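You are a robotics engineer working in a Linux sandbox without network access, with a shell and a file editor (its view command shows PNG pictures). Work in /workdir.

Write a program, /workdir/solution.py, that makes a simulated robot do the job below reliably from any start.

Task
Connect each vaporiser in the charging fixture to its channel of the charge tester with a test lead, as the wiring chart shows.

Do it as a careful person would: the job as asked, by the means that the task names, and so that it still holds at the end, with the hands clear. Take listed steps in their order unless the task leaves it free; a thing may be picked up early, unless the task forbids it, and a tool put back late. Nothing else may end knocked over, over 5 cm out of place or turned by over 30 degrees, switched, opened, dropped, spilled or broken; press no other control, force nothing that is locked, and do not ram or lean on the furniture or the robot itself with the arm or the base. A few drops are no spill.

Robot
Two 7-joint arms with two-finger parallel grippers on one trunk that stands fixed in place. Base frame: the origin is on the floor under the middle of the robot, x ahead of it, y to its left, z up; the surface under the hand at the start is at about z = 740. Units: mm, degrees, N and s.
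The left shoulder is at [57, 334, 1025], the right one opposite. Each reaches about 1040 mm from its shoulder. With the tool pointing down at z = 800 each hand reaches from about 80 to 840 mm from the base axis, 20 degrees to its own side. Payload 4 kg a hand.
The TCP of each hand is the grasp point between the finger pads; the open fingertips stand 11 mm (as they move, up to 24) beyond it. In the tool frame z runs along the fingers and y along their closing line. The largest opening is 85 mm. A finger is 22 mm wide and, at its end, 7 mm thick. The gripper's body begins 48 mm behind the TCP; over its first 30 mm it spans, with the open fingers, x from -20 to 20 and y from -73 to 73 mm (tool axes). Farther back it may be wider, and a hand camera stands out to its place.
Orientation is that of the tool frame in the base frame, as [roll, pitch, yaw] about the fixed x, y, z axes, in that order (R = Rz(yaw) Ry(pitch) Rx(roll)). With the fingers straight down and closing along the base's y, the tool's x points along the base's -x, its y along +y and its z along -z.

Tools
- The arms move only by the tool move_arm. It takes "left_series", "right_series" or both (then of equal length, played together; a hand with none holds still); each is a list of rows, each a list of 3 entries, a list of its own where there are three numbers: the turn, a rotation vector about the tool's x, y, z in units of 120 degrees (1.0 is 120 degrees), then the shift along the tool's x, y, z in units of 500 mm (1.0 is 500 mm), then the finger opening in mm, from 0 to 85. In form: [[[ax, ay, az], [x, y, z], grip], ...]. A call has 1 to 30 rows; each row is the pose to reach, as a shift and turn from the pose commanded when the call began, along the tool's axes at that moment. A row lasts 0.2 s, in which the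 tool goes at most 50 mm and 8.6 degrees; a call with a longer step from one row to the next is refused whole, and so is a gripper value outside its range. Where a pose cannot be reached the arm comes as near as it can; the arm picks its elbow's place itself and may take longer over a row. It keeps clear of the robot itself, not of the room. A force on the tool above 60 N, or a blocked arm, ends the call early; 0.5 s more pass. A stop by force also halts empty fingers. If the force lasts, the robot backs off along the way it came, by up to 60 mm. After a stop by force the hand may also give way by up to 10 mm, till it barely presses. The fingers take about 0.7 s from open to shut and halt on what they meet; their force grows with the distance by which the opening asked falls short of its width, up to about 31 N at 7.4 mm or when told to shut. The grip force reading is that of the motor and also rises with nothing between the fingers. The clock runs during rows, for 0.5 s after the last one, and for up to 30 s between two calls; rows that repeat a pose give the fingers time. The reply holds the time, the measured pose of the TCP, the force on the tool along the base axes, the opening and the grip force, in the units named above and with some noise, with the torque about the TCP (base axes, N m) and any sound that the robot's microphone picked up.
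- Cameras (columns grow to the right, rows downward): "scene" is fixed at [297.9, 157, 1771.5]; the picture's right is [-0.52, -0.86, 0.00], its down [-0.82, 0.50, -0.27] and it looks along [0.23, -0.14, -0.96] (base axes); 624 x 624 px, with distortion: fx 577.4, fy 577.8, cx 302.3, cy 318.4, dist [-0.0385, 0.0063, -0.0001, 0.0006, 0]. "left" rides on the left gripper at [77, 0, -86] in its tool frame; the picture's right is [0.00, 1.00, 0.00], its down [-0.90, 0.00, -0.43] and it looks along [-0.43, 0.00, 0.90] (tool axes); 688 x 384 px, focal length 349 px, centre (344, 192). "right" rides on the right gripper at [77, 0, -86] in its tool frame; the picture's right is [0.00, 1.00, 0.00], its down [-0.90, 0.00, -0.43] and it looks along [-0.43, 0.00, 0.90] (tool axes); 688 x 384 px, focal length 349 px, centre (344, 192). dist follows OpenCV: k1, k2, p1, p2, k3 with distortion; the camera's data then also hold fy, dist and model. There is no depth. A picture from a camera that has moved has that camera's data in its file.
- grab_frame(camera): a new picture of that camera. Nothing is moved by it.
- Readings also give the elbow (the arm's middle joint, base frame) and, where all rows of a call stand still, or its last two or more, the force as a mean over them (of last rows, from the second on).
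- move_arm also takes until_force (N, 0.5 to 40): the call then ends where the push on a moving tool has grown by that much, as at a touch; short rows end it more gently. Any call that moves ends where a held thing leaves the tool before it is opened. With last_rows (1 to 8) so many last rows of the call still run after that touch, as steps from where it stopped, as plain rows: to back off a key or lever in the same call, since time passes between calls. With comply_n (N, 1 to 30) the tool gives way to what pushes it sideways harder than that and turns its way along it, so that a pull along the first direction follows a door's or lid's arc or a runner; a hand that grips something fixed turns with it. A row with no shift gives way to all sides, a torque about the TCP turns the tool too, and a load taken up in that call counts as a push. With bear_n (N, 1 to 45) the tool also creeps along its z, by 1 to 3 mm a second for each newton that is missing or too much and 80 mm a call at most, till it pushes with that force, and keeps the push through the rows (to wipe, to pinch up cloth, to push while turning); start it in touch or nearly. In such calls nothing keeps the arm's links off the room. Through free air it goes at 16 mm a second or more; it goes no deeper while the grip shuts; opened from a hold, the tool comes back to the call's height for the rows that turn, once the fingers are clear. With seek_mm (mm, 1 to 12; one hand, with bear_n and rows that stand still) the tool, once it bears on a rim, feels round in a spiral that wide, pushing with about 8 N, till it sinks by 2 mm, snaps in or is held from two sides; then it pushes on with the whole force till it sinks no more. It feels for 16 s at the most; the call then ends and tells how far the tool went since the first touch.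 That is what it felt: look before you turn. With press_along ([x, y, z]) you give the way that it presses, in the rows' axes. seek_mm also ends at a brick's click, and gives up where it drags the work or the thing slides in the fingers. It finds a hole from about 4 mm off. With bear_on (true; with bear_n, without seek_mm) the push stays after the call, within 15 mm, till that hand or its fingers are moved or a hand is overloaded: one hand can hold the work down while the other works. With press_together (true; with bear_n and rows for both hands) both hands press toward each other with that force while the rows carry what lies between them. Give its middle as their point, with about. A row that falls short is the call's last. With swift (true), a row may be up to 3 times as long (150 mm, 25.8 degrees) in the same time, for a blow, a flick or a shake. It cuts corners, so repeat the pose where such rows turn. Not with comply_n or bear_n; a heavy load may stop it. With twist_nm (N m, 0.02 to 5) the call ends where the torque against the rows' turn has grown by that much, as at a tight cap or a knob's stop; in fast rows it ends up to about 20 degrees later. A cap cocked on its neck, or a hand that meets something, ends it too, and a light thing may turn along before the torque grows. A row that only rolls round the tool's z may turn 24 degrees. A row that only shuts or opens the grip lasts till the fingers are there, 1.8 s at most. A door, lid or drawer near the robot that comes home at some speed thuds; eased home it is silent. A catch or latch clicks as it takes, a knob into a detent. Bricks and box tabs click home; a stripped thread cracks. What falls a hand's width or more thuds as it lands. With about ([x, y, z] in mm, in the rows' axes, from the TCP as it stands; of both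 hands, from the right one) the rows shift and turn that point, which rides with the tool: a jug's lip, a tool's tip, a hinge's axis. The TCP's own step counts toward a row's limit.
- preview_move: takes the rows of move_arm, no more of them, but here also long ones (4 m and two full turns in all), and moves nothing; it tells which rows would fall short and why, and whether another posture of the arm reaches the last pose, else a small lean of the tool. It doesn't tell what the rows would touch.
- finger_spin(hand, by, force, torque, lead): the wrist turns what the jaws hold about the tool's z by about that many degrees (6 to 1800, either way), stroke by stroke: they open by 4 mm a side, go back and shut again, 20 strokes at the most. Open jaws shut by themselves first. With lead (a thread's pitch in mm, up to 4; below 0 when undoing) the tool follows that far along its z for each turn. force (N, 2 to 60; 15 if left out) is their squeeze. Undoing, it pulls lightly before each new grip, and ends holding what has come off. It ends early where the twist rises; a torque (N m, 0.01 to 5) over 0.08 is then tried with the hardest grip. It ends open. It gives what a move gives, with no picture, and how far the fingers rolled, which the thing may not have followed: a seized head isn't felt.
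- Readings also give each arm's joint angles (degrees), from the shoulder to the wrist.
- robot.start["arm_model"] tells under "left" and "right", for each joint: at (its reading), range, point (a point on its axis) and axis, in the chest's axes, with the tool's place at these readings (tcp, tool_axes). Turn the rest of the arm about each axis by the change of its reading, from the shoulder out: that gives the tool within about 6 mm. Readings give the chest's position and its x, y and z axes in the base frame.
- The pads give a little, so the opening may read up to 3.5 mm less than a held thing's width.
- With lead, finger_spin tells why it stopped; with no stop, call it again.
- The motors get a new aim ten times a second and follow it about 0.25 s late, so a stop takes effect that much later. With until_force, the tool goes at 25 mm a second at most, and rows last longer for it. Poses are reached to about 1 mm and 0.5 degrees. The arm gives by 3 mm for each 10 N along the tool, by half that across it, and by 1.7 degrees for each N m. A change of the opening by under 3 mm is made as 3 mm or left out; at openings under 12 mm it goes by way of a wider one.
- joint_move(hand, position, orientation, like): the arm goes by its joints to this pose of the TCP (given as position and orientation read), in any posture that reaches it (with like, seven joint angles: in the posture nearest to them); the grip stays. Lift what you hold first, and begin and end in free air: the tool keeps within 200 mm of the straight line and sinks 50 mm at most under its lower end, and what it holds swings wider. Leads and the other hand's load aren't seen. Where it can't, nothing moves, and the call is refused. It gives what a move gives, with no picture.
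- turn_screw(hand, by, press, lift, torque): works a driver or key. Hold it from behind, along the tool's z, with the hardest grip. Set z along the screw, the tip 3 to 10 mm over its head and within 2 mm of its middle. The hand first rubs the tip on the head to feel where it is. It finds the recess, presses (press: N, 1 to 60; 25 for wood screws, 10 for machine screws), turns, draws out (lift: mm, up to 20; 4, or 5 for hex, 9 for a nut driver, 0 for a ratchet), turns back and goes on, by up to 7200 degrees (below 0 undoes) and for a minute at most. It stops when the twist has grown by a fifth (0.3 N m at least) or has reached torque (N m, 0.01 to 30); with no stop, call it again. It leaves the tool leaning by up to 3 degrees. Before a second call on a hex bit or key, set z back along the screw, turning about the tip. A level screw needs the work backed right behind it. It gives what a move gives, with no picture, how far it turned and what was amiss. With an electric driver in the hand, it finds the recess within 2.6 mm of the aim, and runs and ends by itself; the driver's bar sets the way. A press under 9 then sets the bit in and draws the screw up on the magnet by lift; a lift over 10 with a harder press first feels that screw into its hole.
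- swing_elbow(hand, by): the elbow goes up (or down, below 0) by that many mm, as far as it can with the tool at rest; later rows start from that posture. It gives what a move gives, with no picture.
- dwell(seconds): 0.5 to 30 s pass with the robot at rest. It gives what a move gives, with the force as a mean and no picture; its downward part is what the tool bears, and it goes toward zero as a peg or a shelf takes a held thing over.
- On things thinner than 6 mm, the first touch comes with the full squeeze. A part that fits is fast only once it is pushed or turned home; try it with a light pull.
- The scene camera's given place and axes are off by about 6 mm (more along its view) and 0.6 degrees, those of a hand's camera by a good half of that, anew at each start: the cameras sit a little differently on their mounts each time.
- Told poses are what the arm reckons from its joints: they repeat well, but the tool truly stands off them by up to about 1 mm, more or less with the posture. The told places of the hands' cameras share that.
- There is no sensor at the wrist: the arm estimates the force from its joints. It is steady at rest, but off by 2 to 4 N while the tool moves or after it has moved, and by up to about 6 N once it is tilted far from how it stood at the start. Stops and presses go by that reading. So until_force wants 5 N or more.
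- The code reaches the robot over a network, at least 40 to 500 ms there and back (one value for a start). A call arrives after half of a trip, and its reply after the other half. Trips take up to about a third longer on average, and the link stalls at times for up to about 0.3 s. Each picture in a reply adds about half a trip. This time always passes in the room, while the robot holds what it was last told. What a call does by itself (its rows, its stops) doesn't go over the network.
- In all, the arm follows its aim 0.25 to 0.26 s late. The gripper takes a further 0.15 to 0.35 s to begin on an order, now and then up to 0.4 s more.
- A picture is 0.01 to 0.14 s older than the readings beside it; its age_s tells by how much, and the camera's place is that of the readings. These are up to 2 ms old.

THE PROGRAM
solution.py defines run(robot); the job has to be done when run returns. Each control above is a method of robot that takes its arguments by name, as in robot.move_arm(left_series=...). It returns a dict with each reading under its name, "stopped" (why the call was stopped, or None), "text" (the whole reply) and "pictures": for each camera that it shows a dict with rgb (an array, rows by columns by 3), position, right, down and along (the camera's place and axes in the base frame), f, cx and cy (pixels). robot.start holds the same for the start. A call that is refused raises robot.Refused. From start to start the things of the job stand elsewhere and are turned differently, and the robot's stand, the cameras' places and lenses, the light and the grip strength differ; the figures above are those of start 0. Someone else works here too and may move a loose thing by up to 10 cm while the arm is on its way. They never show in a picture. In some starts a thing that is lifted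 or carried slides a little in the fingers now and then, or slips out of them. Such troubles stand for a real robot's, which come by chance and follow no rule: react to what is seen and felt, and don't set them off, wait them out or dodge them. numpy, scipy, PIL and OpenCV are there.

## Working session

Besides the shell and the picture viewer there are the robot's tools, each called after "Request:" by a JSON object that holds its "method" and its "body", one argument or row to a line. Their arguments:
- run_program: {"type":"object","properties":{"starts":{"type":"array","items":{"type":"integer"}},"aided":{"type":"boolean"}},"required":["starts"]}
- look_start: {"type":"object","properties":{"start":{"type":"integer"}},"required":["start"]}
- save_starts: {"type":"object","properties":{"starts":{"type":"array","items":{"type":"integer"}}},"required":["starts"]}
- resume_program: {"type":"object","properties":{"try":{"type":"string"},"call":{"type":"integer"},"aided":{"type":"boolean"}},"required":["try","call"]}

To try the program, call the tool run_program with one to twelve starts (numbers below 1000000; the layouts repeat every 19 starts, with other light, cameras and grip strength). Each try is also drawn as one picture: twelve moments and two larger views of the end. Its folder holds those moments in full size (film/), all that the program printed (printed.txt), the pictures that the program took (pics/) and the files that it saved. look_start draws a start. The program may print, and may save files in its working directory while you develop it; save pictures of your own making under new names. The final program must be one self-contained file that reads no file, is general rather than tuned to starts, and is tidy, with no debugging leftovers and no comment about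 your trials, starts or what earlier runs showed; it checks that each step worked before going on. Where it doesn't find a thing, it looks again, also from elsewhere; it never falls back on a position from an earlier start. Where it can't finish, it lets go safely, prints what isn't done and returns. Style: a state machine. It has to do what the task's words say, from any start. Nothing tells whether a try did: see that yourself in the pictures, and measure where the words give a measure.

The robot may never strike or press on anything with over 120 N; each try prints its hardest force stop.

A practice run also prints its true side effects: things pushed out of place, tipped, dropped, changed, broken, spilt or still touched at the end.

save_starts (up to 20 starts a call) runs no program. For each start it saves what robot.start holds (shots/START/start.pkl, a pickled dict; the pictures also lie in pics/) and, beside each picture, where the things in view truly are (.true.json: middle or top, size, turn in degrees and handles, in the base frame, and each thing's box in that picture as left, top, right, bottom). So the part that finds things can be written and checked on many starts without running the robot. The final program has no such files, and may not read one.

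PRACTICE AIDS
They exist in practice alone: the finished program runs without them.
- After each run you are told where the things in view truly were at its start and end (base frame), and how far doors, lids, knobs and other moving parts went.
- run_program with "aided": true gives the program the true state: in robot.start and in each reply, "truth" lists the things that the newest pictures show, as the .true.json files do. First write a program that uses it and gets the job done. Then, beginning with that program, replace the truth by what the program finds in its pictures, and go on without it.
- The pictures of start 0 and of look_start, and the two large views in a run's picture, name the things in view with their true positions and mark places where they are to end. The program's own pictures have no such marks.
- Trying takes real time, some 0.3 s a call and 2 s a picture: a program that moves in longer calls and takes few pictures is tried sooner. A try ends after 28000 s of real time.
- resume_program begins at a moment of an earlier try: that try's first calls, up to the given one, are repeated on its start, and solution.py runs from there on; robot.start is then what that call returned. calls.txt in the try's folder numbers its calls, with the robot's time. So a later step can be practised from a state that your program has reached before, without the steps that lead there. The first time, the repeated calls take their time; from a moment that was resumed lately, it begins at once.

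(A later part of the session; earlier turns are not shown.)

Request:
{"method": "run_program", "body": {
  "starts": [95,96,97,98,99,100,101,102,103]
}}

```text
start 95: the program ran to its end; ended at 419 s after 237 calls; force stops 0; side effects: none; picture: runs/044_start95/film.png
truly, at the start (base frame, mm): test lead middle [401.0, -39.0, 742.0]; small plug middle [362.0, 185.0, 744.0], turned 5.0 degrees; large plug middle [435.0, -266.0, 744.0], turned -171.0 degrees; test lead middle [374.0, -26.0, 743.0]; small plug middle [403.0, 201.0, 744.0], turned 0.0 degrees; large plug middle [357.0, -256.0, 744.0], turned 174.0 degrees; test lead middle [454.0, -13.0, 742.0]; small plug middle [437.0, 215.0, 744.0], turned 5.0 degrees; large plug middle [473.0, -244.0, 744.0], turned -176.0 degrees; test lead middle [505.0, 63.0, 742.0]; small plug middle [503.0, 291.0, 744.0], turned 0.0 degrees; large plug middle [506.0, -168.0, 744.0], turned -180.0 degrees; test lead middle [538.0, -1.0, 742.0]; small plug middle [556.0, 227.0, 744.0], turned -5.0 degrees; large plug middle [520.0, -231.0, 744.0], turned 175.0 degrees; pink vaporiser middle [592.0, -365.0, 795.0], turned -96.0 degrees
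truly, at the end (base frame, mm): test lead middle [490.0, 119.0, 757.0]; small plug middle [594.0, 238.0, 780.0], turned -90.0 degrees; large plug middle [594.0, -10.0, 780.0], turned -90.0 degrees; test lead middle [513.0, 118.0, 758.0]; small plug middle [594.0, 286.0, 780.0], turned -89.0 degrees; large plug middle [594.0, -53.0, 780.0], turned -90.0 degrees; test lead middle [510.0, 31.0, 760.0]; small plug middle [594.0, 190.0, 780.0], turned -89.0 degrees; large plug middle [594.0, -137.0, 780.0], turned -90.0 degrees; test lead middle [508.0, -17.0, 759.0]; small plug middle [594.0, 142.0, 780.0], turned -89.0 degrees; large plug middle [594.0, -179.0, 780.0], turned -90.0 degrees; test lead middle [483.0, -1.0, 754.0]; small plug middle [594.0, 94.0, 780.0], turned -90.0 degrees; large plug middle [594.0, -95.0, 780.0], turned -90.0 degrees; pink vaporiser middle [592.0, -365.0, 795.0], turned -96.0 degrees

start 96: the program ran to its end; ended at 438 s after 283 calls; force stops 0; side effects: none; picture: runs/044_start96/film.png
truly, at the start (base frame, mm): test lead middle [254.0, 26.0, 742.0]; small plug middle [273.0, 254.0, 744.0], turned -5.0 degrees; large plug middle [236.0, -204.0, 744.0], turned 175.0 degrees; test lead middle [340.0, -35.0, 742.0]; small plug middle [372.0, 191.0, 744.0], turned -5.0 degrees; large plug middle [310.0, -263.0, 744.0], turned 172.0 degrees; test lead middle [348.0, -53.0, 743.0]; small plug middle [324.0, 170.0, 744.0], turned -7.0 degrees; large plug middle [421.0, -272.0, 745.0], turned -166.0 degrees; test lead middle [413.0, 49.0, 743.0]; small plug middle [471.0, 269.0, 744.0], turned -12.0 degrees; large plug middle [346.0, -171.0, 745.0], turned 163.0 degrees; test lead middle [423.0, -47.0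, 742.0]; small plug middle [478.0, 175.0, 744.0], turned -14.0 degrees; large plug middle [369.0, -271.0, 744.0], turned 172.0 degrees; pink vaporiser middle [492.0, -365.0, 795.0], turned -96.0 degrees
truly, at the end (base frame, mm): test lead middle [413.0, 122.0, 764.0]; small plug middle [494.0, 286.0, 780.0], turned -90.0 degrees; large plug middle [494.0, -53.0, 780.0], turned -90.0 degrees; test lead middle [391.0, 118.0, 756.0]; small plug middle [494.0, 238.0, 780.0], turned -90.0 degrees; large plug middle [494.0, -11.0, 780.0], turned -90.0 degrees; test lead middle [410.0, -14.0, 754.0]; small plug middle [494.0, 142.0, 780.0], turned -90.0 degrees; large plug middle [494.0, -179.0, 780.0], turned -90.0 degrees; test lead middle [411.0, 26.0, 759.0]; small plug middle [494.0, 190.0, 780.0], turned -90.0 degrees; large plug middle [494.0, -137.0, 780.0], turned -90.0 degrees; test lead middle [388.0, 0.0, 753.0]; small plug middle [494.0, 94.0, 780.0], turned -90.0 degrees; large plug middle [494.0, -95.0, 780.0], turned -90.0 degrees; pink vaporiser middle [492.0, -365.0, 795.0], turned -96.0 degrees

start 97: the program ran to its end; ended at 311 s after 257 calls; force stops 0; side effects: none; picture: runs/044_start97/film.png
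truly, at the start (base frame, mm): test lead middle [308.0, -151.0, 742.0]; small plug middle [276.0, 76.0, 744.0], turned 8.0 degrees; large plug middle [341.0, -379.0, 744.0], turned -172.0 degrees; test lead middle [386.0, -156.0, 742.0]; small plug middle [341.0, 68.0, 744.0], turned 12.0 degrees; large plug middle [430.0, -382.0, 744.0], turned -169.0 degrees; test lead middle [366.0, -45.0, 743.0]; small plug middle [344.0, 176.0, 744.0], turned 16.0 degrees; large plug middle [383.0, -264.0, 744.0], turned -156.0 degrees; test lead middle [476.0, -119.0, 743.0]; small plug middle [485.0, 106.0, 744.0], turned 1.0 degrees; large plug middle [504.0, -342.0, 744.0], turned -163.0 degrees; test lead middle [475.0, -37.0, 742.0]; small plug middle [441.0, 187.0, 744.0], turned 2.0 degrees; large plug middle [508.0, -261.0, 744.0], turned -177.0 degrees; pink vaporiser middle [542.0, -465.0, 795.0], turned -96.0 degrees
truly, at the end (base frame, mm): test lead middle [463.0, 20.0, 764.0]; small plug middle [544.0, 186.0, 780.0], turned -90.0 degrees; large plug middle [544.0, -153.0, 780.0], turned -90.0 degrees; test lead middle [459.0, -66.0, 759.0]; small plug middle [544.0, 90.0, 780.0], turned -89.0 degrees; large plug middle [544.0, -237.0, 780.0], turned -90.0 degrees; test lead middle [453.0, -7.0, 755.0]; small plug middle [544.0, 138.0, 780.0], turned -90.0 degrees; large plug middle [544.0, -111.0, 780.0], turned -90.0 degrees; test lead middle [433.0, -101.0, 753.0]; small plug middle [544.0, -6.0, 780.0], turned -90.0 degrees; large plug middle [544.0, -195.0, 780.0], turned -90.0 degrees; test lead middle [458.0, -118.0, 757.0]; small plug middle [544.0, 42.0, 780.0], turned -89.0 degrees; large plug middle [544.0, -279.0, 780.0], turned -90.0 degrees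; pink vaporiser middle [542.0, -465.0, 795.0], turned -96.0 degrees

start 98: the program ran to its end; ended at 1017 s after 809 calls; force stops 0; side effects: none; picture: runs/044_start98/film.png
truly, at the start (base frame, mm): test lead middle [385.0, -6.0, 742.0]; small plug middle [382.0, 223.0, 744.0], turned 1.0 degrees; large plug middle [389.0, -237.0, 744.0], turned -179.0 degrees; test lead middle [448.0, -56.0, 742.0]; small plug middle [451.0, 173.0, 744.0], turned -1.0 degrees; large plug middle [446.0, -287.0, 744.0], turned 179.0 degrees; test lead middle [486.0, -19.0, 742.0]; small plug middle [487.0, 209.0, 744.0], turned 0.0 degrees; large plug middle [486.0, -250.0, 744.0], turned 180.0 degrees; test lead middle [552.0, -115.0, 742.0]; small plug middle [536.0, 113.0, 744.0], turned 4.0 degrees; large plug middle [568.0, -345.0, 744.0], turned -176.0 degrees; test lead middle [628.0, -103.0, 742.0]; small plug middle [617.0, 125.0, 744.0], turned 2.0 degrees; large plug middle [637.0, -334.0, 744.0], turned -178.0 degrees; pink vaporiser middle [642.0, -415.0, 795.0], turned -96.0 degrees
truly, at the end (base frame, mm): test lead middle [562.0, 71.0, 768.0]; small plug middle [644.0, 236.0, 780.0], turned -90.0 degrees; large plug middle [644.0, -103.0, 780.0], turned -90.0 degrees; test lead middle [560.0, -20.0, 758.0]; small plug middle [644.0, 140.0, 780.0], turned -90.0 degrees; large plug middle [644.0, -186.0, 780.0], turned -90.0 degrees; test lead middle [560.0, -64.0, 756.0]; small plug middle [644.0, 92.0, 780.0], turned -89.0 degrees; large plug middle [644.0, -229.0, 780.0], turned -90.0 degrees; test lead middle [539.0, -44.0, 753.0]; small plug middle [644.0, 44.0, 780.0], turned -90.0 degrees; large plug middle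 [644.0, -145.0, 780.0], turned -89.0 degrees; test lead middle [543.0, 57.0, 762.0]; small plug middle [644.0, 188.0, 780.0], turned -90.0 degrees; large plug middle [644.0, -61.0, 780.0], turned -90.0 degrees; pink vaporiser middle [642.0, -415.0, 795.0], turned -96.0 degrees

start 99: the program ran to its end; ended at 375 s after 298 calls; force stops 0; side effects: none; picture: runs/044_start99/film.png
truly, at the start (base frame, mm): test lead middle [352.0, -7.0, 742.0]; small plug middle [343.0, 221.0, 744.0], turned 2.0 degrees; large plug middle [361.0, -238.0, 744.0], turned -178.0 degrees; test lead middle [397.0, -16.0, 742.0]; small plug middle [392.0, 213.0, 744.0], turned 2.0 degrees; large plug middle [404.0, -246.0, 744.0], turned -178.0 degrees; test lead middle [443.0, 17.0, 742.0]; small plug middle [433.0, 246.0, 744.0], turned 3.0 degrees; large plug middle [456.0, -213.0, 744.0], turned -177.0 degrees; test lead middle [590.0, -98.0, 742.0]; small plug middle [583.0, 130.0, 746.0], turned 7.0 degrees; large plug middle [592.0, -328.0, 744.0], turned -177.0 degrees; test lead middle [572.0, -23.0, 742.0]; small plug middle [571.0, 205.0, 744.0], turned 1.0 degrees; large plug middle [570.0, -253.0, 744.0], turned 179.0 degrees; pink vaporiser middle [592.0, -415.0, 795.0], turned -96.0 degrees
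truly, at the end (base frame, mm): test lead middle [513.0, 72.0, 765.0]; small plug middle [594.0, 236.0, 780.0], turned -90.0 degrees; large plug middle [594.0, -103.0, 780.0], turned -90.0 degrees; test lead middle [491.0, 68.0, 756.0]; small plug middle [594.0, 188.0, 780.0], turned -90.0 degrees; large plug middle [594.0, -61.0, 780.0], turned -90.0 degrees; test lead middle [510.0, -20.0, 760.0]; small plug middle [594.0, 140.0, 780.0], turned -89.0 degrees; large plug middle [594.0, -187.0, 780.0], turned -90.0 degrees; test lead middle [484.0, -51.0, 753.0]; small plug middle [594.0, 44.0, 780.0], turned -90.0 degrees; large plug middle [594.0, -145.0, 780.0], turned -90.0 degrees; test lead middle [507.0, -67.0, 757.0]; small plug middle [593.0, 92.0, 779.0], turned -89.0 degrees; large plug middle [594.0, -229.0, 780.0], turned -90.0 degrees; pink vaporiser middle [592.0, -415.0, 795.0], turned -96.0 degrees

start 100: the program ran to its end; ended at 630 s after 391 calls; force stops 0; side effects: none; picture: runs/044_start100/film.png
truly, at the start (base frame, mm): test lead middle [324.0, -125.0, 744.0]; small plug middle [336.0, 97.0, 745.0], turned -18.0 degrees; large plug middle [333.0, -352.0, 744.0], turned -177.0 degrees; test lead middle [302.0, -34.0, 742.0]; small plug middle [298.0, 194.0, 744.0], turned 1.0 degrees; large plug middle [307.0, -265.0, 744.0], turned -179.0 degrees; test lead middle [334.0, -46.0, 743.0]; small plug middle [328.0, 181.0, 744.0], turned 1.0 degrees; large plug middle [344.0, -275.0, 745.0], turned -177.0 degrees; test lead middle [368.0, -25.0, 742.0]; small plug middle [362.0, 204.0, 744.0], turned 2.0 degrees; large plug middle [374.0, -256.0, 744.0], turned -178.0 degrees; test lead middle [456.0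, -23.0, 742.0]; small plug middle [474.0, 205.0, 744.0], turned -5.0 degrees; large plug middle [437.0, -253.0, 744.0], turned 175.0 degrees; pink vaporiser middle [492.0, -465.0, 795.0], turned -96.0 degrees
truly, at the end (base frame, mm): test lead middle [390.0, 19.0, 757.0]; small plug middle [494.0, 138.0, 780.0], turned -90.0 degrees; large plug middle [494.0, -111.0, 780.0], turned -90.0 degrees; test lead middle [410.0, 20.0, 764.0]; small plug middle [494.0, 186.0, 780.0], turned -90.0 degrees; large plug middle [494.0, -153.0, 780.0], turned -90.0 degrees; test lead middle [410.0, -68.0, 761.0]; small plug middle [494.0, 90.0, 780.0], turned -90.0 degrees; large plug middle [494.0, -237.0, 780.0], turned -90.0 degrees; test lead middle [408.0, -115.0, 759.0]; small plug middle [494.0, 42.0, 780.0], turned -90.0 degrees; large plug middle [494.0, -279.0, 780.0], turned -90.0 degrees; test lead middle [386.0, -87.0, 754.0]; small plug middle [494.0, -6.0, 780.0], turned -90.0 degrees; large plug middle [494.0, -195.0, 780.0], turned -90.0 degrees; pink vaporiser middle [492.0, -465.0, 795.0], turned -96.0 degrees

start 101: the program ran to its end; ended at 360 s after 268 calls; force stops 0; side effects: none; picture: runs/044_start101/film.png
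truly, at the start (base frame, mm): test lead middle [330.0, 94.0, 742.0]; small plug middle [329.0, 323.0, 744.0], turned 0.0 degrees; large plug middle [331.0, -137.0, 744.0], turned -180.0 degrees; test lead middle [395.0, 131.0, 742.0]; small plug middle [401.0, 360.0, 744.0], turned -1.0 degrees; large plug middle [391.0, -100.0, 744.0], turned 179.0 degrees; test lead middle [478.0, 85.0, 742.0]; small plug middle [475.0, 313.0, 744.0], turned 1.0 degrees; large plug middle [481.0, -147.0, 744.0], turned -179.0 degrees; test lead middle [540.0, 74.0, 742.0]; small plug middle [513.0, 301.0, 744.0], turned 7.0 degrees; large plug middle [568.0, -155.0, 744.0], turned -169.0 degrees; test lead middle [567.0, 146.0, 742.0]; small plug middle [563.0, 375.0, 744.0], turned 1.0 degrees; large plug middle [576.0, -85.0, 744.0], turned -174.0 degrees; pink vaporiser middle [592.0, -265.0, 795.0], turned -96.0 degrees
truly, at the end (base frame, mm): test lead middle [513.0, 222.0, 765.0]; small plug middle [594.0, 386.0, 780.0], turned -90.0 degrees; large plug middle [594.0, 47.0, 780.0], turned -90.0 degrees; test lead middle [491.0, 218.0, 756.0]; small plug middle [594.0, 338.0, 780.0], turned -90.0 degrees; large plug middle [594.0, 89.0, 780.0], turned -90.0 degrees; test lead middle [510.0, 130.0, 759.0]; small plug middle [594.0, 290.0, 780.0], turned -89.0 degrees; large plug middle [594.0, -37.0, 780.0], turned -90.0 degrees; test lead middle [508.0, 84.0, 758.0]; small plug middle [594.0, 242.0, 780.0], turned -90.0 degrees; large plug middle [594.0, -79.0, 780.0], turned -90.0 degrees; test lead middle [484.0, 98.0, 753.0]; small plug middle [594.0, 194.0, 780.0], turned -90.0 degrees; large plug middle [594.0, 5.0, 780.0], turned -90.0 degrees; pink vaporiser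 middle [592.0, -265.0, 795.0], turned -96.0 degrees

start 102: the program ran to its end; ended at 457 s after 323 calls; force stops 0; side effects: none; picture: runs/044_start102/film.png
truly, at the start (base frame, mm): test lead middle [481.0, 17.0, 742.0]; small plug middle [520.0, 240.0, 744.0], turned -2.0 degrees; large plug middle [447.0, -211.0, 744.0], turned 170.0 degrees; test lead middle [503.0, -4.0, 743.0]; small plug middle [445.0, 217.0, 744.0], turned 16.0 degrees; large plug middle [562.0, -227.0, 744.0], turned -167.0 degrees; test lead middle [627.0, -18.0, 743.0]; small plug middle [646.0, 209.0, 746.0], turned -6.0 degrees; large plug middle [617.0, -249.0, 744.0], turned 177.0 degrees; test lead middle [537.0, 89.0, 743.0]; small plug middle [557.0, 316.0, 744.0], turned -5.0 degrees; large plug middle [517.0, -141.0, 745.0], turned 174.0 degrees; test lead middle [643.0, 47.0, 743.0]; small plug middle [632.0, 275.0, 744.0], turned 3.0 degrees; large plug middle [654.0, -183.0, 744.0], turned -177.0 degrees; pink vaporiser middle [642.0, -315.0, 795.0], turned -96.0 degrees
truly, at the end (base frame, mm): test lead middle [539.0, 170.0, 757.0]; small plug middle [644.0, 288.0, 780.0], turned -90.0 degrees; large plug middle [644.0, 40.0, 779.0], turned -91.0 degrees; test lead middle [560.0, 85.0, 760.0]; small plug middle [644.0, 240.0, 780.0], turned -90.0 degrees; large plug middle [644.0, -87.0, 780.0], turned -90.0 degrees; test lead middle [535.0, 50.0, 753.0]; small plug middle [643.0, 144.0, 779.0], turned -91.0 degrees; large plug middle [644.0, -45.0, 780.0], turned -90.0 degrees; test lead middle [566.0, 165.0, 756.0]; small plug middle [644.0, 336.0, 780.0], turned -90.0 degrees; large plug middle [644.0, -3.0, 780.0],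 turned -90.0 degrees; test lead middle [558.0, 35.0, 758.0]; small plug middle [644.0, 192.0, 780.0], turned -90.0 degrees; large plug middle [644.0, -129.0, 780.0], turned -90.0 degrees; pink vaporiser middle [642.0, -315.0, 795.0], turned -96.0 degrees

start 103: the program ran to its end; ended at 362 s after 280 calls; force stops 0; side effects: none; picture: runs/044_start103/film.png
truly, at the start (base frame, mm): test lead middle [451.0, 70.0, 742.0]; small plug middle [459.0, 297.0, 746.0], turned -7.0 degrees; large plug middle [448.0, -159.0, 744.0], turned 179.0 degrees; test lead middle [403.0, 103.0, 742.0]; small plug middle [399.0, 332.0, 744.0], turned 1.0 degrees; large plug middle [408.0, -128.0, 744.0], turned -179.0 degrees; test lead middle [533.0, 66.0, 742.0]; small plug middle [562.0, 293.0, 744.0], turned -7.0 degrees; large plug middle [506.0, -163.0, 744.0], turned 173.0 degrees; test lead middle [463.0, 141.0, 743.0]; small plug middle [468.0, 368.0, 744.0], turned -1.0 degrees; large plug middle [464.0, -89.0, 745.0], turned -177.0 degrees; test lead middle [567.0, 166.0, 742.0]; small plug middle [577.0, 395.0, 744.0], turned -3.0 degrees; large plug middle [554.0, -64.0, 744.0], turned 177.0 degrees; folded work shirt middle [615.0, 658.0, 769.0], turned -89.0 degrees
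truly, at the end (base frame, mm): test lead middle [490.0, 218.0, 756.0]; small plug middle [594.0, 338.0, 780.0], turned -90.0 degrees; large plug middle [594.0, 89.0, 780.0], turned -90.0 degrees; test lead middle [512.0, 221.0, 764.0]; small plug middle [594.0, 386.0, 780.0], turned -90.0 degrees; large plug middle [594.0, 47.0, 780.0], turned -90.0 degrees; test lead middle [485.0, 113.0, 754.0]; small plug middle [594.0, 194.0, 780.0], turned -90.0 degrees; large plug middle [594.0, 5.0, 779.0], turned -89.0 degrees; test lead middle [510.0, 128.0, 761.0]; small plug middle [594.0, 290.0, 780.0], turned -90.0 degrees; large plug middle [594.0, -37.0, 780.0], turned -90.0 degrees; test lead middle [508.0, 84.0, 757.0]; small plug middle [594.0, 242.0, 780.0], turned -90.0 degrees; large plug middle [594.0, -79.0, 780.0], turned -90.0 degrees; pink vaporiser middle [592.0, -265.0, 795.0], turned -96.0 degrees
```

```bash
cd /workdir; cmp solution.py dev/final_v3.py && echo same; cat runs/044_*/printed.txt | head; ./py /tmp/seq.py runs/044_start100; cp v/a.png v/b.png; ./py /tmp/seq.py runs/044_start98
```

```text
same
 | p019rr | S026lrlrlrlrlrlr | p059lr | G076lrr | I100lr | S103lrlrlr | p114lr | I138lr | S141lrlrlr | p152lr | G171lrrrrrrrrr | I229lr | S232lrlrlr | p242lr | G257lrrrr | I281lr | S284lrlrlr | p294lr | G312lrr | I332lr | S335lrlrlr | p345lr | G360lrllr | I381lr | S384lrlrlr | p393lr | G408lrrrrrr | I436lr
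 | p018rr | S024lrlrlr | p035lr | G051lrr | S076lrlrlr | p086r | S108lrlrlr | p120r | S141lrlrlr | p151lr | G170lrlrlr | S244lrlrlrlrlrlr | p273lr | S279lrlrlr | p289l | S309lrlrlr | p318l | S339lrlrlr | p348lr | G363lrr | I382lr | S385lrlrlr | p395lr | G409lrr | I429lr | S432lrlrlr | p442lr | G456lrr | I476lr | S479lrlrlr | p488r | I504lr | S507lrlrlr | p517l | I533lr | S536lrlrlr | p545l | I564lrlr | S570lrlrlr | p579l | I598lr | S601lrlrlr | p610l | I629lrlrlr | S651lrlrlr | p661l | I679lr | S682lrlrlr | p691lr | I695lr | S699lrlrlr | p708l | I723lr | S726lrlrlr | p735lr | G750lrrr | I765lr | S768lrlrlr | p777lr | G792lrrrr | I815lr | S818lrlrlr | p828lr | G842lrrrr | I864lr
```

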